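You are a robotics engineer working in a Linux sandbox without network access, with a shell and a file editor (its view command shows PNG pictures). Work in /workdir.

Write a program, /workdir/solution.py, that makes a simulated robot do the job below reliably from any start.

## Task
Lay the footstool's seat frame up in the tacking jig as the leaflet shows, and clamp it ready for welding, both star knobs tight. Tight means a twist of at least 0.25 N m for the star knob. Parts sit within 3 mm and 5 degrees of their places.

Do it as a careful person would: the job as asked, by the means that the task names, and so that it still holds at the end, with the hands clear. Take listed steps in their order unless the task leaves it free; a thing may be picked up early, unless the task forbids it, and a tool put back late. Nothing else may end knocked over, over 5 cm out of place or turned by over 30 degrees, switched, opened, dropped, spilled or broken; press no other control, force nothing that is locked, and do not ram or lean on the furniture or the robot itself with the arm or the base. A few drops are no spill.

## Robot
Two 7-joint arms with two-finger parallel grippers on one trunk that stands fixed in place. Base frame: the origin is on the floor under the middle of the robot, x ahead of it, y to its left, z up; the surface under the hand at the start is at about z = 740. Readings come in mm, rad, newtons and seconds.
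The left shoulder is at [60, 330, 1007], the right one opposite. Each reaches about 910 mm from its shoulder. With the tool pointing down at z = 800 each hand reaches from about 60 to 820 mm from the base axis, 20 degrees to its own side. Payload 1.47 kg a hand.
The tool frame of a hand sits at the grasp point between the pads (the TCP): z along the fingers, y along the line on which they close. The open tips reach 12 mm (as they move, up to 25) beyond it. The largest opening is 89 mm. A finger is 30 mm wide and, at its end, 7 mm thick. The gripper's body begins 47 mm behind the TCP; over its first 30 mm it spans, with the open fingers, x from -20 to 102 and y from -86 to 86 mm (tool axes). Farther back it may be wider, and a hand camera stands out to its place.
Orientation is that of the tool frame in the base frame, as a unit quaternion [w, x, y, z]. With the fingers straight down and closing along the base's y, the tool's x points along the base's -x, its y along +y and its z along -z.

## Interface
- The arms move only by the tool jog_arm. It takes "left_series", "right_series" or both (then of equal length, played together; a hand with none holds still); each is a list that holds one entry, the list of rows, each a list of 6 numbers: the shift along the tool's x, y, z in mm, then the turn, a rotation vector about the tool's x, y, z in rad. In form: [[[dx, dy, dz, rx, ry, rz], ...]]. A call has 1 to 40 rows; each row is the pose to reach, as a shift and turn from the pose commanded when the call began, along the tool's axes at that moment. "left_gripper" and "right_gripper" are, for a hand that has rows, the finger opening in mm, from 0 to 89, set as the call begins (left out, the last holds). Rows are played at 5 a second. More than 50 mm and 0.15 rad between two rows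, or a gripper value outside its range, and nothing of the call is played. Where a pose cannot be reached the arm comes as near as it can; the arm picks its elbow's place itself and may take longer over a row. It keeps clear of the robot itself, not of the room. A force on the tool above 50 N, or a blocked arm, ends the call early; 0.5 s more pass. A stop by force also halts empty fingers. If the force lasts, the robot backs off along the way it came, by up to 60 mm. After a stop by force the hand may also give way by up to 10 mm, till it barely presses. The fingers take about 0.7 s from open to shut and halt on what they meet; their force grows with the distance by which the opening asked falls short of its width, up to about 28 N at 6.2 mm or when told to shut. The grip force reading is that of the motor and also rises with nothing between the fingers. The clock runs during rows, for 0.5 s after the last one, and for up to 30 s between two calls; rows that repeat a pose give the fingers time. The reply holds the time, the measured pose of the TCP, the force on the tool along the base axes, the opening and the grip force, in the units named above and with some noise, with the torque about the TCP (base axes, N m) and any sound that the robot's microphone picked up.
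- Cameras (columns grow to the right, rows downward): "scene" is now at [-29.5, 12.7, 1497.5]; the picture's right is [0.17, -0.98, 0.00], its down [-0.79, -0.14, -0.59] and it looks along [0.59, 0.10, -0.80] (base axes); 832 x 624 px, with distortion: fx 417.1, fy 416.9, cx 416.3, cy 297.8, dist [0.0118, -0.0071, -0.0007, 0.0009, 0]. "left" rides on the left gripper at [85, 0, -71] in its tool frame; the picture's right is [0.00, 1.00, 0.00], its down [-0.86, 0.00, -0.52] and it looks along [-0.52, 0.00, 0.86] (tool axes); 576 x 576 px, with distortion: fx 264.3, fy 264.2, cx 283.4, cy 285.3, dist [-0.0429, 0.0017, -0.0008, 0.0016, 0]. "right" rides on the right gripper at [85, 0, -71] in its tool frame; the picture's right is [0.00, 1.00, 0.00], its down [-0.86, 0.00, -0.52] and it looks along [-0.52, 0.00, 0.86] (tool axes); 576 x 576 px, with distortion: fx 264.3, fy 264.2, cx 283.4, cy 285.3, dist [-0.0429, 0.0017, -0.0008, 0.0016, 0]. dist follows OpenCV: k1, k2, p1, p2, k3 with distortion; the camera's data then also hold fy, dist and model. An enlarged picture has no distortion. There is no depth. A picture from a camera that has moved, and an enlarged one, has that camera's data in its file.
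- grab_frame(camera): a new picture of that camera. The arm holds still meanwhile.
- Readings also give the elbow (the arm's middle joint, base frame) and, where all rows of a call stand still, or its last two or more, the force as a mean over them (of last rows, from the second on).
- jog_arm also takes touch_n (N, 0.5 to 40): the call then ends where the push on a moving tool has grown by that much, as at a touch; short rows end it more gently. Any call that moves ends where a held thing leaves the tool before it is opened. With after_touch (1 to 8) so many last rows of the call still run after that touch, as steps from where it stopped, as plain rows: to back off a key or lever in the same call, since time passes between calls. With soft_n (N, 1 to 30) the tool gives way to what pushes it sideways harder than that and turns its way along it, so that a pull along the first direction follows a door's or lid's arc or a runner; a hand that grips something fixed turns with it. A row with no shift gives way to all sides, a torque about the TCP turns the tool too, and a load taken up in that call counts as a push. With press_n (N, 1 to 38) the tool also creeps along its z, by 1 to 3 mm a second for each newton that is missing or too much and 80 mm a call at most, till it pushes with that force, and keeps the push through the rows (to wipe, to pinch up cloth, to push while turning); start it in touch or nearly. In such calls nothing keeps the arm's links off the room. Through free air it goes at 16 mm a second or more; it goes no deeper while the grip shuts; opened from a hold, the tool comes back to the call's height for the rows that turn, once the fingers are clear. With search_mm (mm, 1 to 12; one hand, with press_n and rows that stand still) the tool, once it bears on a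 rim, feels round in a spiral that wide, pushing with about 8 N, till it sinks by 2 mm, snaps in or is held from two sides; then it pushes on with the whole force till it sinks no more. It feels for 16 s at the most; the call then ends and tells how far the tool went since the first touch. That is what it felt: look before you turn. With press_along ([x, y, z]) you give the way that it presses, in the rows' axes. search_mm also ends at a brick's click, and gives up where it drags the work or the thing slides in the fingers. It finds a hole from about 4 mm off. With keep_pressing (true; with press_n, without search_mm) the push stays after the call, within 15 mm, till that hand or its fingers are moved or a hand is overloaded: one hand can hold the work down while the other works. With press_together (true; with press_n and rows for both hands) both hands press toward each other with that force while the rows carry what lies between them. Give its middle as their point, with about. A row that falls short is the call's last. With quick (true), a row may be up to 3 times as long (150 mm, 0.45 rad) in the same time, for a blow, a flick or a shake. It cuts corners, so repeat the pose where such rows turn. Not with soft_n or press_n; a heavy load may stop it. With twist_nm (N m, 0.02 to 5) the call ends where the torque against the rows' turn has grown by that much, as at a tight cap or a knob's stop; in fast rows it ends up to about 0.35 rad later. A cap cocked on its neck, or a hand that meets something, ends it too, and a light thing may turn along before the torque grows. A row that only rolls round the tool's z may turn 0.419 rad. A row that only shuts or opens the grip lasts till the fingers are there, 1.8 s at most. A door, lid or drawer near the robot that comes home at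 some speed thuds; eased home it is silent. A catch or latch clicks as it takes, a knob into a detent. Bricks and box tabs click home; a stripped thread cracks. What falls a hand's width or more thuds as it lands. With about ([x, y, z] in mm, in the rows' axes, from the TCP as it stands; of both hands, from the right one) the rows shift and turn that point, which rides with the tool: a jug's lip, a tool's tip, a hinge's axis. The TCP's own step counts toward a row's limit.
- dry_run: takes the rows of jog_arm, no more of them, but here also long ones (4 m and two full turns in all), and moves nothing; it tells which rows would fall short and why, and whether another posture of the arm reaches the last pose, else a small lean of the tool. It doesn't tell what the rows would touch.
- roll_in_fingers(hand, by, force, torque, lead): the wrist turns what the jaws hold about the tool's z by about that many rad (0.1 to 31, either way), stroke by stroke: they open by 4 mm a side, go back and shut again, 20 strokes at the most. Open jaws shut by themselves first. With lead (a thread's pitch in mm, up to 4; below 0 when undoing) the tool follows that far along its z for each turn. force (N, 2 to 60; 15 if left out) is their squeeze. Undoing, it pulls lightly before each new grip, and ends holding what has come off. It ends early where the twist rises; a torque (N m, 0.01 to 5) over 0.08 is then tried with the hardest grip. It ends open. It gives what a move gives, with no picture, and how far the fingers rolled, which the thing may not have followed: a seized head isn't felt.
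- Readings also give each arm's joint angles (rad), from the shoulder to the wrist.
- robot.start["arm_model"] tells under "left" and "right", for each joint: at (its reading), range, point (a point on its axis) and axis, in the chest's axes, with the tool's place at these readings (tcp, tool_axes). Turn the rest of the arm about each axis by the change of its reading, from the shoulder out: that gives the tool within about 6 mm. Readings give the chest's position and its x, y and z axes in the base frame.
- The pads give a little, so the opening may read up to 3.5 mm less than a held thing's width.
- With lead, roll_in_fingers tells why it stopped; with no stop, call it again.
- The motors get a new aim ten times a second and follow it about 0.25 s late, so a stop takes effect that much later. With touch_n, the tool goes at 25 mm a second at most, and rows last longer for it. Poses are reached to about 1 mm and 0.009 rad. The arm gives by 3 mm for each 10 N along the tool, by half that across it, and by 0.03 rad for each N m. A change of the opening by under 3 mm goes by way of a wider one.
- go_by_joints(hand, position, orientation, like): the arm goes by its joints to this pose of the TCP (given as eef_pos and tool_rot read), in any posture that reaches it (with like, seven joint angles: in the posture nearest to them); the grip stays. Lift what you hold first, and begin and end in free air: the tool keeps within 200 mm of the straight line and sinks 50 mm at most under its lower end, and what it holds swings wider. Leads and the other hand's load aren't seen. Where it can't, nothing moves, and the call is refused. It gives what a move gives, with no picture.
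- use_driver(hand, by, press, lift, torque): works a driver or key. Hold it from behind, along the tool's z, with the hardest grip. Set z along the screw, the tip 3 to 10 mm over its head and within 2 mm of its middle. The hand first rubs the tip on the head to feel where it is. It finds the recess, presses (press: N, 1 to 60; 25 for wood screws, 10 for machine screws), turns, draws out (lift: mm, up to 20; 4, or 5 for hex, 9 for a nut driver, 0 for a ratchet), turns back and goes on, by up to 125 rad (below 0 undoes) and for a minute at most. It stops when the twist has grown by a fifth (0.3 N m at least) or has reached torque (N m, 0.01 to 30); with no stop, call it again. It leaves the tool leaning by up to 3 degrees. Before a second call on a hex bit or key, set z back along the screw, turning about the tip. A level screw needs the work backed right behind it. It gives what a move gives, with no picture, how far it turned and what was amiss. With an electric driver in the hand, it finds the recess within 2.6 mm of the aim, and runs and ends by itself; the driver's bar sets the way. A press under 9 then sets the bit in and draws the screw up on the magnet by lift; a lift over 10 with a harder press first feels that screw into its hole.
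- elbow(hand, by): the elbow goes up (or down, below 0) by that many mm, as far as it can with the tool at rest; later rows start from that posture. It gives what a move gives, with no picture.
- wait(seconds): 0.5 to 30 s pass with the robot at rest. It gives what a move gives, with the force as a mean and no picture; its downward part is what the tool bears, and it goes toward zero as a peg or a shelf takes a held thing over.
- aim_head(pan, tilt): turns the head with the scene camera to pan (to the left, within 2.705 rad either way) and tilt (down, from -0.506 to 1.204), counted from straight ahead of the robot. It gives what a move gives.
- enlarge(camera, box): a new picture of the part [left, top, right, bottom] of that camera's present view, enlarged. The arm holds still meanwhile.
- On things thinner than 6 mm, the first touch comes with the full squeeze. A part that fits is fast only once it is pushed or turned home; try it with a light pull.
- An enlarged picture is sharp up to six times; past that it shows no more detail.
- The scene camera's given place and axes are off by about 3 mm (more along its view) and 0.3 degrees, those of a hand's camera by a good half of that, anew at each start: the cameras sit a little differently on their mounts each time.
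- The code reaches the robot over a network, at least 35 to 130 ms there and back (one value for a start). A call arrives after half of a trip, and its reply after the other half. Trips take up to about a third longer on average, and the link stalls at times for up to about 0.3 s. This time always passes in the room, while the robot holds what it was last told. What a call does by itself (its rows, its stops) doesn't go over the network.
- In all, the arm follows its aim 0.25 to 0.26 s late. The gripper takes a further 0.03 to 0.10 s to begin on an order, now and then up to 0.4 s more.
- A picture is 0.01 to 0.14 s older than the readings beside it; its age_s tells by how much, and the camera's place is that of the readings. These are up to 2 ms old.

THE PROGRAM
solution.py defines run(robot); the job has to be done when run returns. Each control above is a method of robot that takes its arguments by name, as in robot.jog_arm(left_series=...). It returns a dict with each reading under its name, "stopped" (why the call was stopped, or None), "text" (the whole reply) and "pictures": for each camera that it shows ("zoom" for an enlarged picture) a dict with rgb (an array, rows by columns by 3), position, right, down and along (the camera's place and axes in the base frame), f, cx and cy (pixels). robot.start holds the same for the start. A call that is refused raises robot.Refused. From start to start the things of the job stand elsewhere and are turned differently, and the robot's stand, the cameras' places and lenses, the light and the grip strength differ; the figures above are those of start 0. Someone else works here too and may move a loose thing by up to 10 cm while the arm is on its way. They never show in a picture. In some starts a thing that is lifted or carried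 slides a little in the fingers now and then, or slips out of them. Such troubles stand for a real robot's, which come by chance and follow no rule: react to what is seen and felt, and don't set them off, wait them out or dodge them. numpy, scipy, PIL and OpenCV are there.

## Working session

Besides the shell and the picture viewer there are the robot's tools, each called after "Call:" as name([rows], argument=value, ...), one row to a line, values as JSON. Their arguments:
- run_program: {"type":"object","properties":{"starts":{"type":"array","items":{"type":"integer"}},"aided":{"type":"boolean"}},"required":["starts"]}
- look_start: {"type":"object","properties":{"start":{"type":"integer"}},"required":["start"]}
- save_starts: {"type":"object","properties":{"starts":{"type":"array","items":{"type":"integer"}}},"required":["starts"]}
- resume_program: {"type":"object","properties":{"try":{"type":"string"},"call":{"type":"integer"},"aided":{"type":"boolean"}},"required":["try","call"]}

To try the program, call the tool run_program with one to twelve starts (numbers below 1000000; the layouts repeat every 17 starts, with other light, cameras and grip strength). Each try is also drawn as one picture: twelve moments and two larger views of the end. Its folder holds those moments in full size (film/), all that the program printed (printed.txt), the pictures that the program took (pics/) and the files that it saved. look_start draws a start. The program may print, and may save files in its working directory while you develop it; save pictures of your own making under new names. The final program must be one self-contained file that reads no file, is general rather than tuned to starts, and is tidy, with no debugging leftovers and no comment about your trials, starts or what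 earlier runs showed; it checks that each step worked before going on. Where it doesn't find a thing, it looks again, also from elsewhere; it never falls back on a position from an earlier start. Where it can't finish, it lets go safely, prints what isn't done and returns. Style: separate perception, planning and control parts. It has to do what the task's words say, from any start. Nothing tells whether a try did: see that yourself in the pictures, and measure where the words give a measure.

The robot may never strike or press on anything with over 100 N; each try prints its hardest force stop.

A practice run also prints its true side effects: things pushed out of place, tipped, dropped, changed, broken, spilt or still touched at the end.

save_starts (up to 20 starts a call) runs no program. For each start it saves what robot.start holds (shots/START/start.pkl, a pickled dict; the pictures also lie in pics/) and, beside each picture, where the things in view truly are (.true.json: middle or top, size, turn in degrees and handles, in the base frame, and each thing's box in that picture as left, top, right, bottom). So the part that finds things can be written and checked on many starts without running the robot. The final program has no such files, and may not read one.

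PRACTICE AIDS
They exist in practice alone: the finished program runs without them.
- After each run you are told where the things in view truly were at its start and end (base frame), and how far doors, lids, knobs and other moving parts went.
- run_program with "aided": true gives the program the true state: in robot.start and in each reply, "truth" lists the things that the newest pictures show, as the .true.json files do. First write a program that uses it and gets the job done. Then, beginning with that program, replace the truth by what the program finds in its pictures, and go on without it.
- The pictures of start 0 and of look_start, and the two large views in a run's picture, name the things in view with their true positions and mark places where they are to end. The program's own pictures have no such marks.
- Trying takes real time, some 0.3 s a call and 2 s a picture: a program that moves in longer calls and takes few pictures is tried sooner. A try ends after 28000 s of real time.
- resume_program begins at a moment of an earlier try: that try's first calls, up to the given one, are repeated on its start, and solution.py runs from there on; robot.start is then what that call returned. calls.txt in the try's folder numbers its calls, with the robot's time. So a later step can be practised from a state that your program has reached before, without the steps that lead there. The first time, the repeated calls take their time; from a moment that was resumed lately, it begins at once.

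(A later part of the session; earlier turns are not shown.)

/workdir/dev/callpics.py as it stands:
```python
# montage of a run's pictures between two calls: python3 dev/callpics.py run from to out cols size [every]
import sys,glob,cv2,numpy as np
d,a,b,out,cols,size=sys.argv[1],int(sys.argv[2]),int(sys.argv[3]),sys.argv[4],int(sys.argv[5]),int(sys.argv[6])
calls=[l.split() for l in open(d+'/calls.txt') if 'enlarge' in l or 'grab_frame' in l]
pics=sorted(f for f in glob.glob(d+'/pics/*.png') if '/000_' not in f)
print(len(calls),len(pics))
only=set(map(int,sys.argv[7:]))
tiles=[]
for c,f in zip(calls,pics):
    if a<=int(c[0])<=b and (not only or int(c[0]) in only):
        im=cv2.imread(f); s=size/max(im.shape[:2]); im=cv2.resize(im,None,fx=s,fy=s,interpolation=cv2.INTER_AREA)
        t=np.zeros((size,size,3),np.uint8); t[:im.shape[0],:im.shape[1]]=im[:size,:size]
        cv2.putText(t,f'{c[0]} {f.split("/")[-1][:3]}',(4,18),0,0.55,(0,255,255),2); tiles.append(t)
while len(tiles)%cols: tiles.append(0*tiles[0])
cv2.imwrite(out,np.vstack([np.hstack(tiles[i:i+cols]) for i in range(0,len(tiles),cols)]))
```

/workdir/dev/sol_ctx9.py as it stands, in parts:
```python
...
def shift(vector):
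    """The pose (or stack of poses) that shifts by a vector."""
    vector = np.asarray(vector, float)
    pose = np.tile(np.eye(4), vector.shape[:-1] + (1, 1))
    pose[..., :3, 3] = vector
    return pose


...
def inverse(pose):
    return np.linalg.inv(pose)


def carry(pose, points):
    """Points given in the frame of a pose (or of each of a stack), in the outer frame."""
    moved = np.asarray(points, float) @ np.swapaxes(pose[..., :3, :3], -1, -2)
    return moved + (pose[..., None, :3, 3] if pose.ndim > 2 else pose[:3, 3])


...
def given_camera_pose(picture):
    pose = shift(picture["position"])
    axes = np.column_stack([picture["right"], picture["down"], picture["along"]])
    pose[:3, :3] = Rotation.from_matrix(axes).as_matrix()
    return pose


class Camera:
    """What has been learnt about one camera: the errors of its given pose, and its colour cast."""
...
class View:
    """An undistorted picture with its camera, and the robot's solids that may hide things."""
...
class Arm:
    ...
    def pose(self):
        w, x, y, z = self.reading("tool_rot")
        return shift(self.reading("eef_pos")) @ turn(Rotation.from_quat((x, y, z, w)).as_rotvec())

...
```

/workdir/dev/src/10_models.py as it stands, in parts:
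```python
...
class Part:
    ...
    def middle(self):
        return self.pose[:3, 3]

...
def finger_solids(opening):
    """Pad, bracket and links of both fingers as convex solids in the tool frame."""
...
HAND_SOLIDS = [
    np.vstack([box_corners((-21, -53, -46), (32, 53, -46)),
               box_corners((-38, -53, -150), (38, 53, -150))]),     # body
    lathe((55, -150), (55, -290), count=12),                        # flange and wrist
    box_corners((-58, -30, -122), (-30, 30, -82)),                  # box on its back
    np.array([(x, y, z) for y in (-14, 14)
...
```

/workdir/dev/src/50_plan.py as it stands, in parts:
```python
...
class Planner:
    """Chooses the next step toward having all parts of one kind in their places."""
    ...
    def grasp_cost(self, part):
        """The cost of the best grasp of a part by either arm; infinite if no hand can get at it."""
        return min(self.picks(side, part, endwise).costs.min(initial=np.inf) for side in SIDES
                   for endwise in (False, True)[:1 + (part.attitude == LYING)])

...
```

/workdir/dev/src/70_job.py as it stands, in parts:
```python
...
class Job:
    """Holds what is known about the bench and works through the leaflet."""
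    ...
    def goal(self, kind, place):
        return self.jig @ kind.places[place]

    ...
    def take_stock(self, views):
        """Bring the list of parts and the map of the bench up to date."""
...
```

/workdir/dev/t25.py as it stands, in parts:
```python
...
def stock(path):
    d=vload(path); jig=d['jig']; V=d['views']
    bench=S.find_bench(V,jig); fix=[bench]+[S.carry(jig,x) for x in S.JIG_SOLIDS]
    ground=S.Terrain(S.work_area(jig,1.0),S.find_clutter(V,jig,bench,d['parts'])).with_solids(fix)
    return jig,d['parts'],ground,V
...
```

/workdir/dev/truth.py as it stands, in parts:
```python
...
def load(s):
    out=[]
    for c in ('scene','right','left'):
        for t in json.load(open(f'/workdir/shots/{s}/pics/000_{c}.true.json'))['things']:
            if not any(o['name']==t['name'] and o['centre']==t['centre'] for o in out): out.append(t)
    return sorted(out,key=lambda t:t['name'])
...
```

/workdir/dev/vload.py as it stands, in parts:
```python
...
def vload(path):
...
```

```bash
cd /workdir && sed -n 1,330p dev/src/50_plan.py
```

```text
# =============================================================================
# Planning: grasps, places and routes
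# =============================================================================

HOVER = 60.0            # the hand comes down and goes up again this far, straight
RELEASE_GAP = 2.2       # how far each finger opens from a part that has been placed
MAX_LEAN = np.radians(72)
DETOUR_COST = 7.0       # above this cost of a move, a stopover with a new grasp is considered
HOPELESS_COST = 40.0
ELBOW_ROOM = 45.0       # parts farther apart than this are not in each other's way
PIN_SKEWS = np.radians([0, -15, 15, -30, 30])       # jaws that shut so far askew swing a lying pin straight
SLIDE_LEANS = (0, 15, 30, 43, 54, 62)       # degrees
SLIDE_SHARES = np.linspace(0, 1, 6)
CRUISE_LEVELS = PLATE_Z + np.array([45.0, 70.0, 110.0, 170.0])     # of the lowest thing carried
FINGER_MARGINS = ((1, 1.0, np.inf), (3, 1.0, 1.0), (7, 1.0, 0.3))    # (aside, below, cost if nearer)
HAND_MARGINS = ((10, 3.0, np.inf), (22, 10.0, 0.6))
CRUISE_MARGINS = ((3, 8.0, np.inf), (10, 20.0, 1.0), (22, 20.0, 0.3))


@dataclass
class Picks:
    """The grasps with which an arm can take a part."""
    tools: np.ndarray
    holds: np.ndarray       # the part's poses in the tool's frame
    openings: np.ndarray    # of the jaws on the way there
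    costs: np.ndarray
    width: float            # of the part between the jaws


@dataclass
class Move:
    """One arm takes a part and sets it down again."""
    side: str
    part: Part
    pick: np.ndarray        # the tool's pose at the grasp
    opening: float
    width: float
    held: np.ndarray        # the part's pose in the tool's frame
    poised: np.ndarray      # the part's pose as it is let go
    target: np.ndarray      # the pose in which it comes to rest
    cost: float
    place: int = None       # the place in the jig, if that is where it goes

    @property
    def release(self):
        """The tool's pose as the part is let go."""
        return self.poised @ inverse(self.held)

    @property
    def topples(self):
        return angle_between(self.poised[:3, 2], self.target[:3, 2]) > 0.5

    @property
    def cargo(self):
        """Points on the held part, in the tool's frame."""
        return carry(self.held, skin([self.part.kind.corners], 8.0))


@dataclass
class Slide:
    """One arm presses its shut fingers on a lying part and drags it to where it can be gripped."""
    side: str
    part: Part
    path: np.ndarray        # the tool's poses as it drags
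    target: np.ndarray      # the part's pose at the end
    cost: float

    @property
    def pick(self):
        return self.path[0]


@functools.cache
def hand_points(*openings):
    """Points on the fingers at some openings, and sparser ones on the rest of the hand."""
    fingers = [finger_solids(opening) for opening in openings]
    return (skin([solid for solids in fingers for solid in solids[:2] + solids[4:6]], 4.5),
            skin(HAND_SOLIDS + fingers[0][2:4] + fingers[0][6:], 14.0))


def nearness(terrain, points, margins):
    """The cost of how near sets of points come to the terrain."""
    cost = np.zeros(len(points))
    for aside, below, penalty in margins:
        live = np.isfinite(cost)
        cost[live] += np.where((points[live, :, 2] - terrain.at(points[live], aside)).min(1) < below,
                               penalty, 0)
    return cost


def crowding(side, tools, openings, terrain):
    """The cost of how near fingers, hand and forearm come to things; infinite if they would touch."""
    fingers, hand = hand_points(*openings)
    _, wrists, forearms = solve_arm(side, tools)
    arm = wrists[:, None] - forearms[:, None] * np.array([0, 70, 140, 210])[:, None]
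    cost = nearness(terrain, arm, ((60, 65.0, np.inf), (60, 90.0, 0.6)))
    for points, margins in ((hand, HAND_MARGINS), (fingers, FINGER_MARGINS)):
        live = np.flatnonzero(np.isfinite(cost))
        for batch in np.array_split(live, len(live) // 100 + 1):
            cost[batch] += nearness(terrain, carry(tools[batch], points), margins)
    return cost


def spacing(a, b):
    """The gap between two parts, seen from above."""
    one, other = (carry(part.pose, skin([part.kind.corners], 8.0))[:, :2] for part in (a, b))
    return np.linalg.norm(one[:, None] - other, axis=2).min()


def best_of(steps):
    return min(filter(None, steps), key=lambda step: step.cost, default=None)


def cheapest(costs, surcharge):
    """The index and size of the least cost plus surcharge; surcharges are slow, so they are put off."""
    order = np.argsort(costs)[:np.isfinite(costs).sum()]
    best = (None, np.inf)
    for start in range(0, len(order), 60):
        batch = order[start:start + 60]
        if costs[batch[0]] >= best[1]:
            break
        totals = costs[batch] + surcharge(batch)
        if totals.min() < best[1]:
            best = (batch[totals.argmin()], totals.min())
    return best


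@functools.cache
def side_grasps(kind, attitude):
    """Ways to hold a part by its sides: tool poses in its resting frame, and their costs."""
    solid = carry(ATTITUDES[attitude], kind.pieces[0][0])
    low, high = solid.min(0), solid.max(0)
    tip = tip_reach(kind.width)
    pad = np.array([(x, 0, tip - z) for x in np.arange(-15.5, 16) for z in np.arange(0.5, 38)])
    standing = not kind.is_rod and attitude != LYING
    lever = 75 if kind in (SHORT_TUBE, THIN_TUBE) else 45       # heavy rods droop if held far off centre
    reach = ([0] if standing else np.array([0, 0.15, 0.3]) * (high - low)[0] if not kind.is_rod
             else [0, 14, 28, 42] if kind is BAR else [0, 14, 28, 42, 54])
    found = []
    for tilt in np.radians(np.arange(-70, 71, 5 if attitude == LYING else 10)):
        tool = DOWNWARD @ turn(tilt * Y)
        points = carry(tool, pad)
        if standing:
            anchor = carry(tool, (0, 0, tip - 10))
            shifts = [(high[2] - depth) * Z - anchor for depth in (-2, 2, 6, 10, 14)]
        elif kind.is_rod:
            shifts = [(low[2] + rise - points[:, 2].min()) * Z for rise in (2.2, 5, 8.5, 12.2)]
        else:
            shifts = [(-depth - points[:, 2].min()) * Z for depth in (4.8, 7.5, 10, 14)
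                      if depth < -low[2] - 2]
        for move in shifts:
            x, _, z = (points + move).T
            band = np.abs(x) < 1 if standing else z < high[2] if kind.is_rod else np.abs(z) < 1
            band &= (z < high[2] - 1) & (z > low[2]) & (pad[:, 2] < tip - 2)
            if not band.any():
                continue
            for offset in np.unique(np.outer(reach, (-1, 1))):
                along = 0 if standing else (low[0] + high[0]) / 2 + offset - x[band].mean()
                size = np.sum(band & (x + along > low[0]) & (x + along < high[0]))
                cost = ((140 if kind.is_rod else 20) / max(size, 1)) ** 2 + (offset / lever) ** 2
                body = carry(shift(move + along * X) @ tool, hand_points(kind.width)[1])
                in_the_way = kind.is_rod and (np.abs(body) < high + (10, 4, 4)).all(1).any()
                if size >= (65 if kind.is_rod else 16) and not in_the_way:
                    found.append((shift(move + along * X) @ tool, cost))
    tools, costs = map(np.array, zip(*found))
    if not standing:
        return np.vstack([tools, tools @ turn(np.pi * Z)]), np.tile(costs, 2)
    if kind is KNOB:
        return np.vstack([tools, turn(np.pi * Z) @ tools]), np.tile(costs, 2)
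    return tools, costs


@functools.cache
def end_grasps(kind):
    """Ways to hold a lying part by its ends: squarely, or with the pads' lower corners."""
    room = min(kind.width / 2 - 1.3, 11.0)      # for the pads, under its axis
    edge = PAD_HALF_WIDTH - room / np.sqrt(2)
    holds = [(0, aside, room - 0.9) for aside in (-edge, 0, edge)]
    holds += [(sign * tilt, -sign * edge, room / np.sqrt(2))
              for sign in (-1, 1) for tilt in np.radians(np.arange(10, 61, 10))]
    tilts, asides, depths = np.array(holds).T
    anchors = np.c_[asides, 0 * asides, tip_reach(2 * kind.half[2]) - depths]
    tools = spin(Z, np.array([[-np.pi / 2], [np.pi / 2]])) @ DOWNWARD @ spin(Y, tilts) @ shift(-anchors)
    return tools.reshape(-1, 4, 4), np.tile(2 + np.abs(asides) / 20, 2)


def seatings(part, goal):
    """The poses in which a part may be let go for a goal, those in which it then rests, and their costs."""
    kind, edgewise = part.kind, part.attitude == EDGEWISE
    count = kind.repeats if kind.is_rod else 24
    poses = goal @ spin(Z, np.arange(count) * 2 * np.pi / count)
    if edgewise or kind.reversible and not kind.is_rod:
        poses = np.vstack([poses, poses @ turn(np.pi * Y)])
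    if not (edgewise or kind is LONG_TUBE):
        return poses, poses, np.zeros(len(poses))
    # A rod may be set down on one edge, from which it drops flat: a bar so leaves its narrow side,
    # and a long tube is reached with less strain.
    rolls = np.radians([-45, 45] if edgewise else [0, -3, 3, -6, 6, -9, 9, -12, 12])
    edges = Part(kind, goal).resting_frame @ shift(kind.half * (np.outer(-np.sign(rolls), Y) - Z))
    rolled = edges @ spin(X, rolls) @ inverse(edges) @ poses[:, None]
    costs = 0 * rolls if edgewise else (rolls / 0.09) ** 2
    return rolled.reshape(-1, 4, 4), poses.repeat(len(rolls), 0), np.tile(costs, len(poses))


def fingertips(axis, leans, yaws):
    """Tool poses, leaning about their x or y, that have the lowest edge of the shut fingers at the origin."""
    leans = np.radians(np.unique(np.outer(leans, (-1, 1))))
    edges = np.outer(np.sign(leans), np.cross(Z, axis)) * (PAD_HALF_WIDTH, 6.5, 0) + tip_reach(0.0) * Z
    tools = spin(Z, np.radians(yaws))[:, None] @ DOWNWARD @ spin(axis, leans) @ shift(-edges)
    return tools.reshape(-1, 4, 4)


def rod_slidings(part):
    """A rod shifts under the fingertips, or is drawn along or swung by one end.

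    Each way is given as the rod's motions, with sets of tool paths to choose from in turn.
    """
    top = part.kind.half[1 if part.attitude == EDGEWISE else 2] * Z
    tools = shift(top) @ fingertips(Y, SLIDE_LEANS, np.arange(0, 360, 30))[:, None]
    for offset in np.vstack([circle(distance, count=8) for distance in (18, 45, 80)]):
        motions = shift(np.outer(SLIDE_SHARES, offset))
        yield motions, [motions @ shift(part.middle) @ tools]
    for end in np.outer((-1, 1), part.kind.half[0] * part.pose[:3, 0]):
        for distance in (25, 60):
            motions = shift(np.outer(SLIDE_SHARES * distance, unit(end)))
            yield motions, [motions @ shift(part.middle + lever * end) @ tools for lever in (0.5, 0.85)]
        for angle in np.radians([-9, 9, -17, 17, -30, 30]):
            motions = shift(part.middle + end) @ spin(Z, SLIDE_SHARES * angle) @ shift(-part.middle - end)
            yield motions, [motions @ shift(part.middle - lever * end) @ tools for lever in (0.65, 0.3, 0.0)]


def round_slidings(part):
    """A round part slides along its axis under the fingertips, or rolls across them."""
    frame, radius = part.resting_frame, part.kind.width / 2 * Z
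    spots = frame @ shift(np.outer((-7, 3, 13), X))[:, None]
    skews = np.add.outer((0, 180), (-40, -20, 0, 20, 40)).ravel()
    leaning = spin(Z, np.radians([[90], [270]])) @ DOWNWARD @ spin(Y, np.radians([-22, -12, 12, 22]))
    touches = shift(np.outer((0, -7, 7), X) - radius - tip_reach(0.0) * Z)
    flats = (leaning.reshape(-1, 1, 4, 4) @ touches).reshape(-1, 4, 4)
    across = shift(radius) @ fingertips(X, (0, 15, 30, 40), (90, 270))
    aslant = shift(radius) @ np.vstack([fingertips(Y, SLIDE_LEANS, skews),
                                        fingertips(X, (15, 30), skews + 90)])
    for distance in (-45, -25, -12, 12, 25, 45):
        motions = shift(np.outer(SLIDE_SHARES * distance, frame[:3, 0]))
        yield motions, [motions @ (spots @ np.vstack([flats, across, aslant])).reshape(-1, 1, 4, 4)]
    for distance in (-20, -10, 10, 20):
        motions = shift(np.outer(SLIDE_SHARES * distance, frame[:3, 1]))
        tools = (spots @ (across if abs(distance) > 10 else np.vstack([flats, across]))).reshape(-1, 1, 4, 4)
        onward = np.sign(tools[..., :3, 0] @ frame[:3, 1])[..., None] * X
        yield motions, [motions @ tools @ shift(onward * distance * (SLIDE_SHARES[:, None] - 0.5))]


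def plan_lift(side, tool, opening, cargo, terrain):
    """Stations by which a part leaves its spot.

    A part near the bench's edge is brought inward before it is raised, lest a fall take it to the floor.
    """
    middle = carry(tool, cargo.mean(0))
    offsets = np.vstack([circle(distance, rise, 12) for distance in (45, 80, 120) for rise in (12, 21, 32)])
    tops = shift(offsets * (X + Y) + HOVER * Z) @ tool
    before, after = terrain.brink(middle), terrain.brink(middle + offsets)
    costs = after + before * offsets[:, 2] / 80 + np.linalg.norm(offsets, axis=1) / 600

    def hindrance(batch):
        paths = (shift(offsets[batch, None] * np.linspace(Z, 1, 11)) @ tool).reshape(-1, 4, 4)
        cost = strain(side, paths) + crowding(side, paths, (opening,), terrain) \
            + nearness(terrain, carry(paths, cargo), ((3, 7.0, np.inf),))
        return 0.05 * (cost.reshape(len(batch), -1).max(1) + strain(side, tops[batch]))

    best = cheapest(np.where(after < before - 0.2, costs, np.inf), hindrance)[0]
    if best is None:
        return [shift(HOVER * Z) @ tool]
    return [shift(offsets[best] * Z) @ tool, shift(offsets[best]) @ tool, tops[best]]


def plan_route(side, start, end, opening, cargo, terrain):
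    """Stations for a way from one tool pose to another: up, across and down; or None.

    cargo holds points on what is carried, in the tool's frame.
    """
    body = np.vstack([hand_points(opening)[0][::5], hand_points(opening)[1][::3], cargo])

    def ways_out(tool, level):
        lift = max(0.0, level - carry(tool, body)[:, 2].min()) * Z
        inward = unit((SHOULDERS[side] - tool[:3, 3]) * (1, 1, 0))
        ways = [[shift(lift) @ tool]]
        hub = shift((*(SHOULDERS[side] - 420 * inward)[:2], level + 130)) @ DOWNWARD
        outward = heading(-inward)
        hub = hub @ turn(-(outward + np.clip(wrap(lean_and_yaw(side, tool)[1] - outward), -2, 2)) * Z)
        for aside in [shift(lift + pull * inward) @ tool for pull in (80, 160, -80)]:
            ways += [[ways[0][0], aside], [aside], [ways[0][0], aside, hub]]
        ways.append([ways[0][0], hub])
        return [(way, cost) for way in ways if np.isfinite(cost := leg_cost(tool, *way, lift=True))]

    def leg_cost(*stations, lift=False):
        path = np.vstack([glide(side, a, b, 20.0) for a, b in zip(stations, stations[1:])])
        cost = 0.05 + 0.02 * strain(side, path)
        if len(cargo):
            cost += 0.3 * terrain.brink(carry(path, cargo.mean(0, keepdims=True))[:, 0])
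        near_start = (np.abs(path - start) < (0.3, 0.3, 0.3, 50)).all((1, 2))
        cost[np.isinf(cost) & near_start] = 2.0     # where the hand already is, it can be
        across = np.linalg.norm((path - stations[0])[:, :2, 3], axis=1) > 1 if lift else cost > 0
        if np.isfinite(cost).all() and across.any():
            cost[across] += 0.3 * crowding(side, path[across], (opening,), terrain) \
                + 0.3 * nearness(terrain, carry(path[across], body), CRUISE_MARGINS)
        return cost.sum() + 0.2 * len(stations)

    best = (np.inf, None)
    for level in CRUISE_LEVELS:
        pairs = itertools.product(ways_out(start, level), ways_out(end, level))
        for (out, out_cost), (back, back_cost) in sorted(pairs, key=lambda pair: pair[0][1] + pair[1][1]):
            least = out_cost + back_cost + 0.0025 * np.linalg.norm((out[-1] - back[-1])[:3, 3]) + 0.4
            if least < best[0] and (cost := out_cost + back_cost + leg_cost(out[-1], back[-1])) < best[0]:
                best = (cost, out + back[::-1] + [end])
    return best[1]


class Planner:
    """Chooses the next step toward having all parts of one kind in their places."""

    def __init__(self, jig, ground, parts, failures=()):
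        self.jig, self.ground, self.parts = jig, ground, parts
        self.failures = failures        # tool poses with which a step went wrong
        self._terrains, self._picks = {}, {}

    def around(self, part):
        """The terrain with all parts but one."""
        if part not in self._terrains:
```

```bash
cd /workdir && sed -n '331,$p' dev/src/50_plan.py
```

```text
            self._terrains[part] = self.ground.with_parts(
                [other for other in self.parts if other is not part])
        return self._terrains[part]

    def suppose(self, part, pose):
        """The part as it would be at another pose."""
        moved = Part(part.kind, pose)
        self._terrains[moved] = self.around(part)
        return moved

    def effort(self, side, tools):
        """The cost of holding the tool at some poses, and above them."""
        flat = tools.reshape(-1, 4, 4)
        lean = angle_between(flat[:, :3, 2], -Z)
        cost = np.where(lean < MAX_LEAN, 1.2 * lean ** 2, np.inf)
        for lift in (0, HOVER):
            live = np.isfinite(cost)
            cost[live] += strain(side, shift(lift * Z) @ flat[live])
        for failure in self.failures:
            cost += 1.5 * (np.abs(flat - failure) < (0.25, 0.25, 0.25, 15)).all((1, 2))
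        return cost.reshape(tools.shape[:-2])

    # ---- single steps

    def picks(self, side, part, endwise=False):
        if (side, part, endwise) not in self._picks:
            self._picks[side, part, endwise] = self.plan_picks(side, part, endwise)
        return self._picks[side, part, endwise]

    def plan_picks(self, side, part, endwise):
        """Each grasp that an arm can reach, from the direction that suits it best."""
        kind, frame = part.kind, part.resting_frame
        grasps, costs = end_grasps(kind) if endwise else side_grasps(kind, part.attitude)
        width = 2 * kind.half[2] if endwise or part.attitude == EDGEWISE else kind.width
        count = 1 if kind.is_rod or part.attitude == LYING else kind.repeats
        yaws, skews = np.arange(count) * 2 * np.pi / count, np.zeros(count)
        if kind is PIN and part.attitude == LYING and not endwise:
            yaws, skews = PIN_SKEWS, np.abs(PIN_SKEWS)
        tools = frame @ spin(Z, yaws) @ grasps[:, None]
        costs = costs[:, None] * (1 + 6 * skews) + 3 * skews + self.effort(side, tools)
        span = np.ptp(part.solids[0] @ frame[:3, 1]) if kind.is_rod else width
        spans = span * np.cos(skews) + 2 * kind.half[2] * np.sin(skews)
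        openings = np.round(spans + np.array([[10], [5]]))
        totals = costs[:, None] + np.array([[0.0], [0.6]])
        for opening in np.unique(openings):
            rows, _, columns = live = np.nonzero(np.isfinite(totals) & (openings == opening))
            totals[live] += crowding(side, tools[rows, columns], (opening, width), self.around(part))
        rows = np.flatnonzero(np.isfinite(totals).any((1, 2)))
        gaps, columns = np.unravel_index(totals[rows].reshape(-1, openings.size).argmin(1), openings.shape)
        # The jaws square up a rod that lies rolled.
        gripped = frame @ ATTITUDES[part.attitude] if kind.is_rod else part.pose
        return Picks(tools[rows, columns], inverse(frame @ grasps[rows]) @ gripped,
                     openings[gaps, columns], totals[rows, gaps, columns], width)

    def move(self, part, goal, place=None, endwise=False):
        """The best move of a part to a goal by either arm; or None."""
        return best_of(self.plan_move(side, part, self.picks(side, part, endwise), goal, place)
                       for side in SIDES)

    def move_in(self, part, place):
        return self.move(part, self.jig @ part.kind.places[place], place)

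    def plan_move(self, side, part, picks, goal, place):
        if not len(picks.tools) or part.attitude == EDGEWISE and place is not None:
            return None
        poises, targets, poise_costs = seatings(part, goal)
        releases = poises @ inverse(picks.holds)[:, None]
        costs = picks.costs[:, None] + poise_costs + self.effort(side, releases)
        if part.kind is KNOB and place is not None:
            costs[angle_between(releases[..., :3, 2], -Z) > 0.03] = np.inf
        openings = (picks.width + 2 * RELEASE_GAP, picks.width)
        index, cost = cheapest(costs.ravel(), lambda batch: crowding(
            side, releases.reshape(-1, 4, 4)[batch], openings, self.around(part)))
        if index is None:
            return None
        row, column = divmod(index, len(targets))
        return Move(side, part, picks.tools[row], float(picks.openings[row]), picks.width,
                    picks.holds[row], poises[column], targets[column], cost, place)

    def plan_slide(self, side, part, paths, target):
        """The best of some tool paths by which an arm can drag a part to a target; or None."""
        costs = self.effort(side, paths[:, [0, -1]]).mean(1)
        index, cost = cheapest(costs, lambda batch: crowding(
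            side, paths[batch][:, [0, 3, -1]].reshape(-1, 4, 4), (0.0,), self.around(part)
        ).reshape(len(batch), -1).max(1))
        if index is None:
            return None
        return Slide(side, part, paths[index], target, cost / 2 + (1 if part.kind.is_rod else 3))

    # ---- ways round

    def clear_spots(self, part, attitudes, count):
        """Poses on the board with room all round, in some attitudes."""
        kind, terrain = part.kind, self.around(part)
        depth = -carry(attitudes[0], kind.corners)[:, 2].min()
        spots = carry(self.jig, Grid((-170, -380), (100, 380), 20.0).points(0.0)).reshape(-1, 3)
        spots[:, 2] = BOARD_Z + depth
        poses = (shift(spots)[:, None] @ attitudes).reshape(-1, 4, 4)
        points = carry(poses, skin([kind.corners], 8.0))
        clear = (terrain.at(points, 10).max(1) < BOARD_Z + 2) & (terrain.at(points).min(1) > BOARD_Z - 2)
        poses, tightness = poses[clear], (terrain.at(points[clear], 22) > BOARD_Z + 2).mean(1)
        remoteness = np.linalg.norm(poses[:, :3, 3] - self.jig[:3, 3], axis=1) / 2000 \
            + terrain.brink(poses[:, :3, 3]) / 2
        chosen = []
        for pose in poses[np.argsort(tightness + remoteness)]:
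            if len(chosen) < count and all(np.abs((pose - other)[:3] * (70, 0, 70, 0.5)).max() > 45
                                           for other in chosen):
                chosen.append(pose)
        return chosen

    def stopovers(self, part, free):
        """Moves that set a part down for a new grasp; a pin stands only in a hole."""
        kind, moves = part.kind, []
        if kind is PIN:
            moves += [self.move_in(part, place) for place in free]
        elif part.attitude != INVERTED:
            attitudes = spin(Z, np.arange(0, np.pi, np.pi / 4) if kind.is_rod else np.zeros(1))
            moves += [self.move(part, pose) for pose in self.clear_spots(part, attitudes, 16)]
        if part.attitude in (LYING, INVERTED):
            for yaws, count in (np.pi + np.array([0, -0.8, 0.8, -1.6, 1.6]), 25), (np.arange(9) * 0.7, 120):
                moves += [self.move(part, pose, endwise=endwise)
                          for pose in self.clear_spots(part, spin(Z, yaws) @ ATTITUDES[LYING], count)
                          for endwise in (False, True)[:1 + (part.attitude == LYING)]]
                if any(moves) or np.isinf(self.grasp_cost(part)):
                    break
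        if part.attitude == INVERTED:
            moves += [self.move(part, pose) for pose in self.clear_spots(part, ATTITUDES[INVERTED][None], 6)]
        return sorted(filter(None, moves), key=lambda move: move.cost)

    def slides(self, part):
        """Ways to drag a level rod, pin or socket over clear ground."""
        kind, frame, terrain = part.kind, part.resting_frame, self.around(part)
        if kind is KNOB or not (kind.is_rod or part.attitude == LYING) or abs(frame[2, 0]) > 0.02:
            return []
        points = carry(part.pose, skin([kind.corners], 8.0))
        floor = part.solids[0][:, 2].min()
        base = carry(frame, circle(13) * ((3, 1, 1) if kind.is_rod else (1.2, 0.6, 1)))
        found = []
        for motions, choices in (rod_slidings if kind.is_rod else round_slidings)(part):
            swept = carry(motions[1:], points)
            if (terrain.at(swept).max() < floor + 2 and terrain.at(swept[-1], 3).max() < floor + 2
                    and terrain.at(carry(motions[-1], base)).min() > floor - 2):
                ways = (best_of(self.plan_slide(side, part, paths, motions[-1] @ part.pose) for side in SIDES)
                        for paths in choices)
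                found.append(next(filter(None, ways), None))
        return list(filter(None, found))

    def grasp_cost(self, part):
        """The cost of the best grasp of a part by either arm; infinite if no hand can get at it."""
        return min(self.picks(side, part, endwise).costs.min(initial=np.inf) for side in SIDES
                   for endwise in (False, True)[:1 + (part.attitude == LYING)])

    def onward_cost(self, part, place):
        """What it would still cost to bring a part to its place; a guess, if that takes several moves."""
        if part.kind is KNOB and part.attitude == LYING:
            if move := self.move(part, shift((*part.middle[:2], BOARD_Z + KNOB.half[2]))):
                return move.cost + 3
        elif part.attitude != INVERTED and (move := self.move_in(part, place)):
            return move.cost
        wrists = carry(part.resting_frame, [(-200, 0, 150), (200, 0, 150)])      # of a hand that leans far
        remoteness = min(np.linalg.norm(wrists - shoulder, axis=1).min() for shoulder in SHOULDERS.values())
        return DETOUR_COST + 3 + min(self.grasp_cost(part), HOPELESS_COST + remoteness / 4)

    def by_stopover(self, part, place, free):
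        best = None
        for move in self.stopovers(part, [other for other in free if other != place]):
            if best is None or move.cost < best.cost - 1:
                cost = move.cost + self.onward_cost(self.suppose(part, move.target), place)
                best = best_of([best, replace(move, cost=cost)])
        return best

    def by_slides(self, part, place):
        """The first of up to four slides after which a part can be gripped; or None."""
        best, beam = None, [(None, part, 0.0)]
        for _ in range(4):
            ways = []
            for first, start, spent in beam:
                for slide in self.slides(start):
                    moved = self.suppose(part, slide.target)
                    total = spent + slide.cost + self.onward_cost(moved, place)
                    ways.append((replace(first or slide, cost=total), moved, spent + slide.cost))
            ways.sort(key=lambda way: -way[0].cost)
            directions = [moved.pose[:3, 0] if part.kind.is_rod else moved.middle - part.middle
                          for _, moved, _ in ways]
            by_heading = {round(heading(direction) / 0.1): way for direction, way in zip(directions, ways)}
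            beam = sorted(by_heading.values(), key=lambda way: way[0].cost)[:4]
            best = best_of([best, *(way[0] for way in beam)])
            if best and best.cost < DETOUR_COST + 1:
                break
        return best

    def make_room(self, part):
        """A step that takes a loose neighbour out of the way of a part; or None."""
        def opens(removed, added=()):
            rest = [other for other in self.parts if other not in removed]
            return np.isfinite(Planner(self.jig, self.ground, [*rest, *added]).grasp_cost(part))

        near = [other for other in self.parts
                if other is not part and other.place is None and spacing(part, other) < ELBOW_ROOM]
        if opens([]) or not opens(near):
            return None
        for other in sorted(near, key=lambda other: (not opens([other]), spacing(part, other))):
            for step in sorted(self.stopovers(other, []) + self.slides(other), key=lambda step: step.cost):
                moved = Part(other.kind, step.target)
                if spacing(part, moved) > ELBOW_ROOM or opens([other], [moved]):
                    return step
        return None

    def detour(self, part, place, free):
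        """The first step of a way that takes a part to a place in several; or None."""
        best = self.by_stopover(part, place, free)
        if not (best and best.cost < DETOUR_COST):
            slide = self.by_slides(part, place)
            if slide and slide.cost < DETOUR_COST + 3 + self.grasp_cost(part):
                best = best_of([best, slide])
        return best if best and best.cost < HOPELESS_COST else self.make_room(part)

    def free_places(self, kind):
        taken = [part.place for part in self.parts if part.kind is kind]
        return [place for place in range(len(kind.places)) if place not in taken]

    def carry_on(self, move):
        """A move that goes on from a changed hold: to the same goal, else to a stopover; or None."""
        part, free = move.part, self.free_places(move.part.kind)
        for side, endwise in itertools.product(SIDES, (False, True)):
            rows = [0] * (side == move.side and not endwise)
            self._picks[side, part, endwise] = Picks(
                *(np.array([value])[rows] for value in (move.pick, move.held, move.opening, 0.0)), move.width)
        onward = self.move(part, move.target) if move.place is None else self.move_in(part, move.place)
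        return onward or self.by_stopover(part, free[0], free)

    def next_move(self, kind):
        """The next step for a loose part of some kind; or None."""
        loose = [part for part in self.parts if part.kind is kind and part.place is None]
        free = self.free_places(kind)
        if not loose:
            return None
        moves = [[self.move_in(part, place) for place in free] for part in loose]
        costs = np.array([[min(move.cost, DETOUR_COST) if move else DETOUR_COST + 1 for move in row]
                          for row in moves])
        pairs = sorted(zip(*linear_sum_assignment(costs ** 2)), key=lambda pair: costs[pair])
        hard = [pair for pair in pairs if costs[pair] >= DETOUR_COST]
        # Pins stop over in holes, so the hard ones go while holes are free; else they go last.
        for row, column in hard + pairs[:len(pairs) - len(hard)] if kind is PIN else pairs:
            move = moves[row][column]
            if costs[row, column] >= DETOUR_COST:
                move = best_of([move, self.detour(loose[row], free[column], free)])
            if move:
                return move
        return best_of(sum(moves, []))
```

```bash
cd /workdir && python3 dev/callpics.py runs/029_start128 410 452 dev/m.png 5 300; cat > dev/t44.py <<'EOF'
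# the last thin tube of layout 9, from the stocks of logged runs, with its pose jittered
from vload import *
import glob,time
from multiprocessing import Pool
def one(dn):
    job=S.Job(None); out=[]
    for f in sorted(glob.glob(dn+'/*stock.pkl'))[:-1]:
        d=vload(f); job.jig=d['jig']; job.parts=d['parts']; job.take_stock(d['views'])
        parts=[S.Part(p.kind,p.pose.copy(),p.match,p.place) for p in job.parts]
        t=[p for p in parts if p.kind is S.THIN_TUBE and p.middle[1]<-540][0]
        for k in (S.PIN,S.LONG_TUBE,S.SHORT_TUBE,S.THIN_TUBE):
            ps=[p for p in parts if p.kind is k and p is not t]
            for i,p in enumerate(ps): p.place=i; p.pose=job.goal(k,i)
        base=t.pose.copy(); res=[]
        for dy,dz in [(0,0),(-1,0),(1,0),(0,-1),(0,1)]:
            t.pose=S.shift((0,dy,dz))@base; r=[]
            for g in job.grounds:
                pl=S.Planner(job.jig,g,parts); r.append(f'{pl.grasp_cost(t):.1f}')
            res.append('/'.join(r))
        out.append(f'{f[8:-10]} {base[:3,3].round(1)} axis {base[:3,0].round(3)} {base[2,1]:.2f} {res}')
    return out
if __name__=='__main__':
    for o in Pool(2).imap(one,sys.argv[1:]):
        for l in o: print(l,flush=True)
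EOF
cd dev; export OMP_NUM_THREADS=1; time python3 t44.py ../runs/022_start94 ../runs/021_start77 ../runs/020_start60
```

```text
226 226
022_start94/v047 [ 524.3 -556.8  747.5] axis [ 0.997  0.073 -0.   ] -0.00 ['1.0/1.0', '1.0/1.0', '1.0/1.0', '1.2/1.2', '1.0/1.0']
022_start94/v167 [ 524.3 -556.8  747.5] axis [ 0.997  0.072 -0.   ] -0.00 ['1.0/1.0', '1.0/1.0', '1.0/1.0', '1.2/1.2', '1.0/1.0']
022_start94/v203 [ 524.4 -556.7  747.5] axis [ 0.997  0.073 -0.   ] -0.00 ['1.6/1.6', '1.5/1.5', '1.6/1.6', '1.8/1.8', '1.6/1.6']
022_start94/v281 [ 524.4 -556.6  747.5] axis [ 0.997  0.073 -0.   ] -0.00 ['1.0/1.0', '1.0/1.0', '1.0/1.0', '1.2/1.2', '1.0/1.0']
022_start94/v356 [ 524.4 -556.7  747.5] axis [ 0.997  0.072 -0.   ] -0.00 ['1.0/1.0', '1.0/1.0', '1.0/1.0', '1.2/1.2', '1.0/1.0']
021_start77/v047 [ 524.3 -556.3  747.5] axis [ 0.997  0.073 -0.   ] 0.00 ['1.0/1.0', '1.0/1.0', '1.0/1.0', '1.2/1.2', '1.0/1.0']
021_start77/v190 [ 524.2 -556.5  747.5] axis [ 0.997  0.071 -0.   ] -0.00 ['1.0/1.0', '1.0/1.0', '1.0/1.0', '1.2/1.2', '1.0/1.0']
020_start60/v047 [ 524.4 -556.8  747.5] axis [0.997 0.072 0.   ] 0.00 ['1.0/1.0', '1.0/1.0', '1.0/1.0', '1.2/1.2', '1.0/1.0']
real	1m0.916s
user	1m39.600s
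sys	0m0.977s
```

View /workdir/dev/m.png

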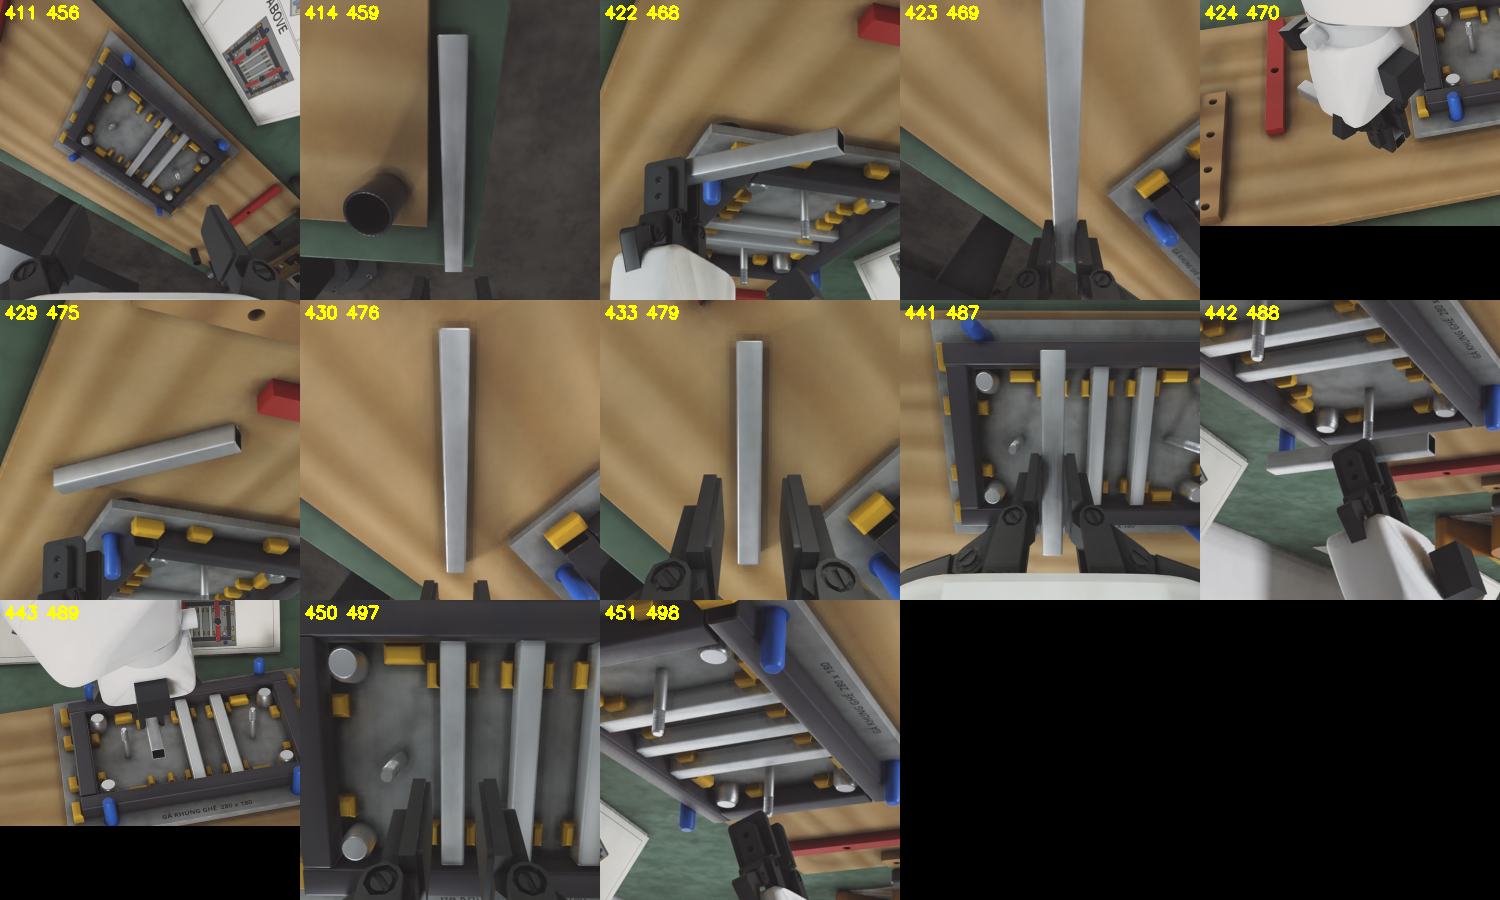

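```bash
cd /workdir && cat dev/src/25_terrain.py; grep -n "def balance_colours" -A22 dev/src/20_views.py; grep -n "def sort_colours" -A26 dev/src/*.py | cut -d- -f3-
```

```text
# =============================================================================
# Perception: the lie of the land
# =============================================================================

class Terrain:
    """A map of heights over the bench in 1 mm cells; all below a height counts as solid."""

    def __init__(self, grid, heights):
        self.grid, self.heights = grid, heights
        self._widened = {0: heights}

    def with_solids(self, solids):
        heights = self.heights.copy()
        for corners in solids:
            cells = self.grid.cells(corners)
            low = np.clip(cells.min(0).astype(int) - 1, 0, None)
            window = heights[low[0]:max(int(cells[:, 0].max()) + 2, 0),
                             low[1]:max(int(cells[:, 1].max()) + 2, 0)]
            if window.size:
                patch = Grid(self.grid.place(low), self.grid.place(low + window.shape - 1), self.grid.step)
                np.maximum(window, patch.footprint(corners) * np.float32(corners[:, 2].max()), out=window)
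        return Terrain(self.grid, heights)

    def with_parts(self, parts):
        return self.with_solids([solid for part in parts for solid in part.solids])

    def at(self, points, margin=0):
        """The greatest height within a margin of each point."""
        if margin not in self._widened:
            coarse = 1 if margin < 8 else 3
            pooled = cv2.dilate(self.heights, np.ones((coarse, coarse), np.uint8))
            pooled = grow(pooled[coarse // 2::coarse, coarse // 2::coarse], margin / coarse)
            self._widened[margin] = np.pad(pooled.repeat(coarse, 0).repeat(coarse, 1), (0, 3), "edge")
        return self._look_up(self._widened[margin], points)

    def brink(self, points):
        """How near points are to the bench's edge: 1 at it or beyond it, 0 well inside."""
        return ramp(self._look_up(self._inland, points), 140, 0)

    def _inland(self):
        return cv2.distanceTransform((self.heights > 0).astype(np.uint8), cv2.DIST_L2, 3)

    def _look_up(self, image, points):
        cells = np.clip(self.grid.cells(points) + 0.5, 0, np.subtract(self.grid.shape, 1)).astype(np.int32)
        return image[cells[..., 0], cells[..., 1]]

    def hides(self, points, eye):
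        """Which points cannot be seen from an eye."""
        steps = np.array([4, 7, 11, 16, 22, 29, 37, 46, 56, 67, 79, 92])[:, None]
        rays = points[:, None] + unit(eye - points)[:, None] * steps
        return (rays[..., 2] < self.at(rays) - 0.5).any(1)


def work_area(jig, step):
    return Grid(jig[:3, 3] - (360, 660, 0), jig[:3, 3] + (400, 660, 0), step)


def find_bench(views, jig):
    """The bench's top as a thin solid: the rectangle round the green that all views agree on."""
    grid = work_area(jig, 2.0)
    green = (colour_slice(views, grid, BENCH_Z, "green") > 0.5).astype(np.uint8)
    green = cv2.morphologyEx(green, cv2.MORPH_OPEN, disc(3)) | grid.footprint(carry(jig, BOARD_SOLID))
    labels = cv2.connectedComponents(grow(green, 4))[1]
    green &= labels == labels[tuple(grid.cells(jig[:3, 3]).astype(int))]
    corners = cv2.boxPoints(cv2.minAreaRect(grid.place(np.argwhere(green)).astype(np.float32)))
    return np.c_[corners, np.full(4, BENCH_Z)]


def strange_pixels(view, jig, bench, parts):
    """Masks of what a view shows that is neither bench, board nor floor, and of where it can tell."""
    board, *fixtures = (carry(jig, solid) for solid in JIG_SOLIDS)
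    plain = (view.likeness("green") > 0.4) \
        | (view.likeness("wood") > 0.4) & (view.silhouette([board], 2) > 0) \
        | (view.likeness("white") < 0.5) & (view.silhouette([bench - (bench - bench.mean(0)) / 80]) == 0)
    known = view.silhouette(fixtures + [solid for part in parts for solid in part.solids],
                            2.5 * view.pixels_per_mm(jig[:3, 3]))
    telling = view.free * (1 - known)
    strange = cv2.morphologyEx((~plain).astype(np.uint8), cv2.MORPH_CLOSE, disc(2))
    return strange * telling, telling


def find_clutter(views, jig, bench, parts):
    """The heights of all else that stands on the bench, carved out of the room by the views."""
    grid = work_area(jig, 4.0)
    masks = [strange_pixels(view, jig, bench, parts) for view in views]
    heights, stands = np.zeros(grid.shape, np.float32), np.zeros(grid.shape, np.uint8)
    for z in BENCH_Z + np.arange(16, 180, 12):
        strange, telling = (sum(view.level(mask[index], grid, z) for view, mask in zip(views, masks))
                            for index in (0, 1))
        filled = ((strange >= 0.8 * telling) & (strange >= 2)).astype(np.uint8)
        filled = cv2.morphologyEx(filled, cv2.MORPH_OPEN, disc(1))
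        filled = cv2.morphologyEx(filled, cv2.MORPH_CLOSE, disc(4))
        heights[filled > 0] = z + 10
        stands |= filled * (z < BENCH_Z + 45)
    heights[heights > BENCH_Z + 175] = BENCH_Z + 400
    heights = grow(heights * stands * grid.footprint(bench), 1)
    fine = work_area(jig, 1.0)
    return cv2.resize(heights, None, fx=4, fy=4, interpolation=cv2.INTER_NEAREST)[
        2:fine.shape[0] + 2, 2:fine.shape[1] + 2]


def find_leaflets(views, jig, parts, clutter):
    """Truer heights for clutter that is a leaflet: it leans back from where the bare bench ends."""
    grid = work_area(jig, 1.0)
    paper, bare = ((colour_slice(views, grid, BENCH_Z, colour) > 0.3).astype(np.uint8)
                   for colour in ("white", "green"))
    for part in parts:
        bare |= grid.footprint(carry(part.pose, part.kind.corners))
    paper = cv2.morphologyEx(paper * (clutter > 0), cv2.MORPH_OPEN, np.ones((5, 35), np.uint8))
    aprons = cv2.morphologyEx(bare, cv2.MORPH_CLOSE, disc(10)) \
        & cv2.dilate(paper, np.ones((55, 101), np.uint8), anchor=(50, 0))
    heights = banked(np.where(aprons, BENCH_Z, np.inf), LEAFLET_SLOPE)
    return np.where((heights < BENCH_Z + 220) & (clutter > 0), heights, 0).astype(np.float32)


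def banked(heights, slope):
    """Heights cut down so that they rise away from the robot by no more than a slope."""
    rise = slope * np.arange(len(heights), dtype=np.float32)[:, None]
    return np.minimum.accumulate(heights - rise) + rise


def trimmed(clutter):
    """Clutter as small as it may well be: its outlines overstate it, most on the side of the cameras."""
    core = cv2.erode(clutter, disc(4))
    return np.minimum(core, banked(np.maximum(core - 45, BENCH_Z + 40), 2.5))
230:def balance_colours(camera, views, jig):
231-    """Set a camera's gains so that the bare middle of the steel plate comes out grey."""
232-    patch = carry(jig, Grid((-20, -50), (20, 50), 2.0).points(0.0))
233-    seen = [view.sample(view.rgb, patch)[view.sample(view.free, patch) > 0] for view in views]
234-    grey = np.median(np.vstack(seen), axis=0)
235-    camera.gains = (grey.mean() / grey).astype(np.float32)
236-
237-
238-def fit_base_error(camera, views):
239-    """Find the part of a hand camera's error that stays put in the base frame as the hand turns."""
240-    def misfit(x):
241-        camera.base_error = x[:6]
242-        mount = HAND_CAMERA @ shift(x[6:9]) @ turn(x[9:])
243-        gaps = np.array([inverse(view.tool @ mount) @ camera.true_pose(view.given) for view in views])
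244-        return np.r_[gaps[:, :3, 3].ravel() / 0.15, rotation_vector(gaps).ravel() / 0.0008,
245-                     x / np.tile(np.repeat((2.0, 0.004), 3), 2)]
246-
247-    camera.base_error = least_squares(misfit, np.zeros(12), x_scale="jac").x[:6]
248-
249-
250-def calibrate(views, jig):
251-    """Fit the jig's pose and the cameras' mounts to the rings that the views show.
252-
dev/src/20_views.py:165:def sort_colours(colour):
    warmth, greenness = tints(colour)
    value = colour.mean(-1)
    neutral = ramp(np.abs(warmth - 0.05), 0.33, 0.22) * ramp(greenness, 0.08, 0.03)
    unlike_floor = ramp(greenness + value / 1000, 0.065, 0.03)
    shaded = ramp(value, 75, 55) * ramp(warmth, 0.15, 0.05)      # blue looks black between the fingers
    return {"blue": np.maximum(ramp(-warmth, 0.25, 0.55), 0.2 * shaded),
            "red": ramp(-greenness, 0.12, 0.28) * ramp(warmth, 0.2, 0.45),
            "dark": neutral * ramp(value + 500 * greenness, 125, 85) * (0.75 + 0.25 * unlike_floor),
            "steel": neutral * ramp(greenness, -0.06, -0.03)
            * (0.6 * ramp(value, 50, 105) + 0.4 * ramp(value, 105, 220)),
            "chrome": ramp(np.abs(warmth - 0.2), 0.5, 0.35) * ramp(value, 30, 60),
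            "brass": ramp(warmth, 0.3, 0.7) * ramp(greenness, -0.1, 0),
            "wood": ramp(warmth, 0.22, 0.34) * ramp(greenness, -0.06, -0.01),
            "green": ramp(greenness, 0.04, 0.09) * ramp(warmth, 0.4, 0.25),
            "white": ramp(value, 130, 150) * ramp(np.abs(warmth), 0.4, 0.3)}


def find_jig(view):
    """The jig's pose to a few mm, from its pattern of yellow stops on grey; or None."""
    grid = Grid((150, -600), (1050, 600), 3.0)
    colour = view.level(view.colour, grid, PLATE_Z + STOP_HEIGHT / 2)
    warmth = tints(colour)[0]
    yellow = ramp(warmth, 0.3, 0.8)
    grey = ramp(-np.abs(warmth), -0.35, -0.2) * ramp(colour.mean(-1), 35, 60)
    patch = Grid((-210, -210), (210, 210), grid.step)
    best = (0.0, None)
```

```bash
cd /workdir/dev && cat > rebuild.py <<'EOF'
# views of a clean (unlogged) run, rebuilt from its pictures
from vload import *
import glob,json
def rebuild(run):
    calls=[int(l.split()[0]) for l in open(run+'/calls.txt') if 'enlarge' in l or 'grab_frame' in l]
    pics=sorted(f for f in glob.glob(run+'/pics/*.png') if '/000_' not in f)
    ref=vload('../runs/022_start94/v167_stock.pkl')['views']
    parked={'scene':ref[0].blockers}
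    for s in S.SIDES:
        v=[v for v in ref if v.name==s][0]; own=1+8
        parked[s]=v.blockers[own:] if s=='left' else v.blockers[:-own]
    cams={n:S.Camera() for n in ('scene','left','right')}
    def view(call,name):
        f=pics[calls.index(call)]; j=json.load(open(f[:-3]+'json')); j['rgb']=cv2.imread(f)[...,::-1].copy()
        tool=None; bl=list(parked[name])
        if name!='scene':
            tool=S.given_camera_pose(j)@S.inverse(S.HAND_CAMERA)
            bl+=[S.carry(tool,s) for s in S.HAND_SOLIDS[:1]+S.finger_solids(89.)]
        v=S.View(j,cams[name],tool,bl); v.name=name; v.call=call; return v
    return calls,cams,view
EOF
python3 callpics.py ../runs/029_start128 1 46 m.png 7 210
```

```text
226 226
```

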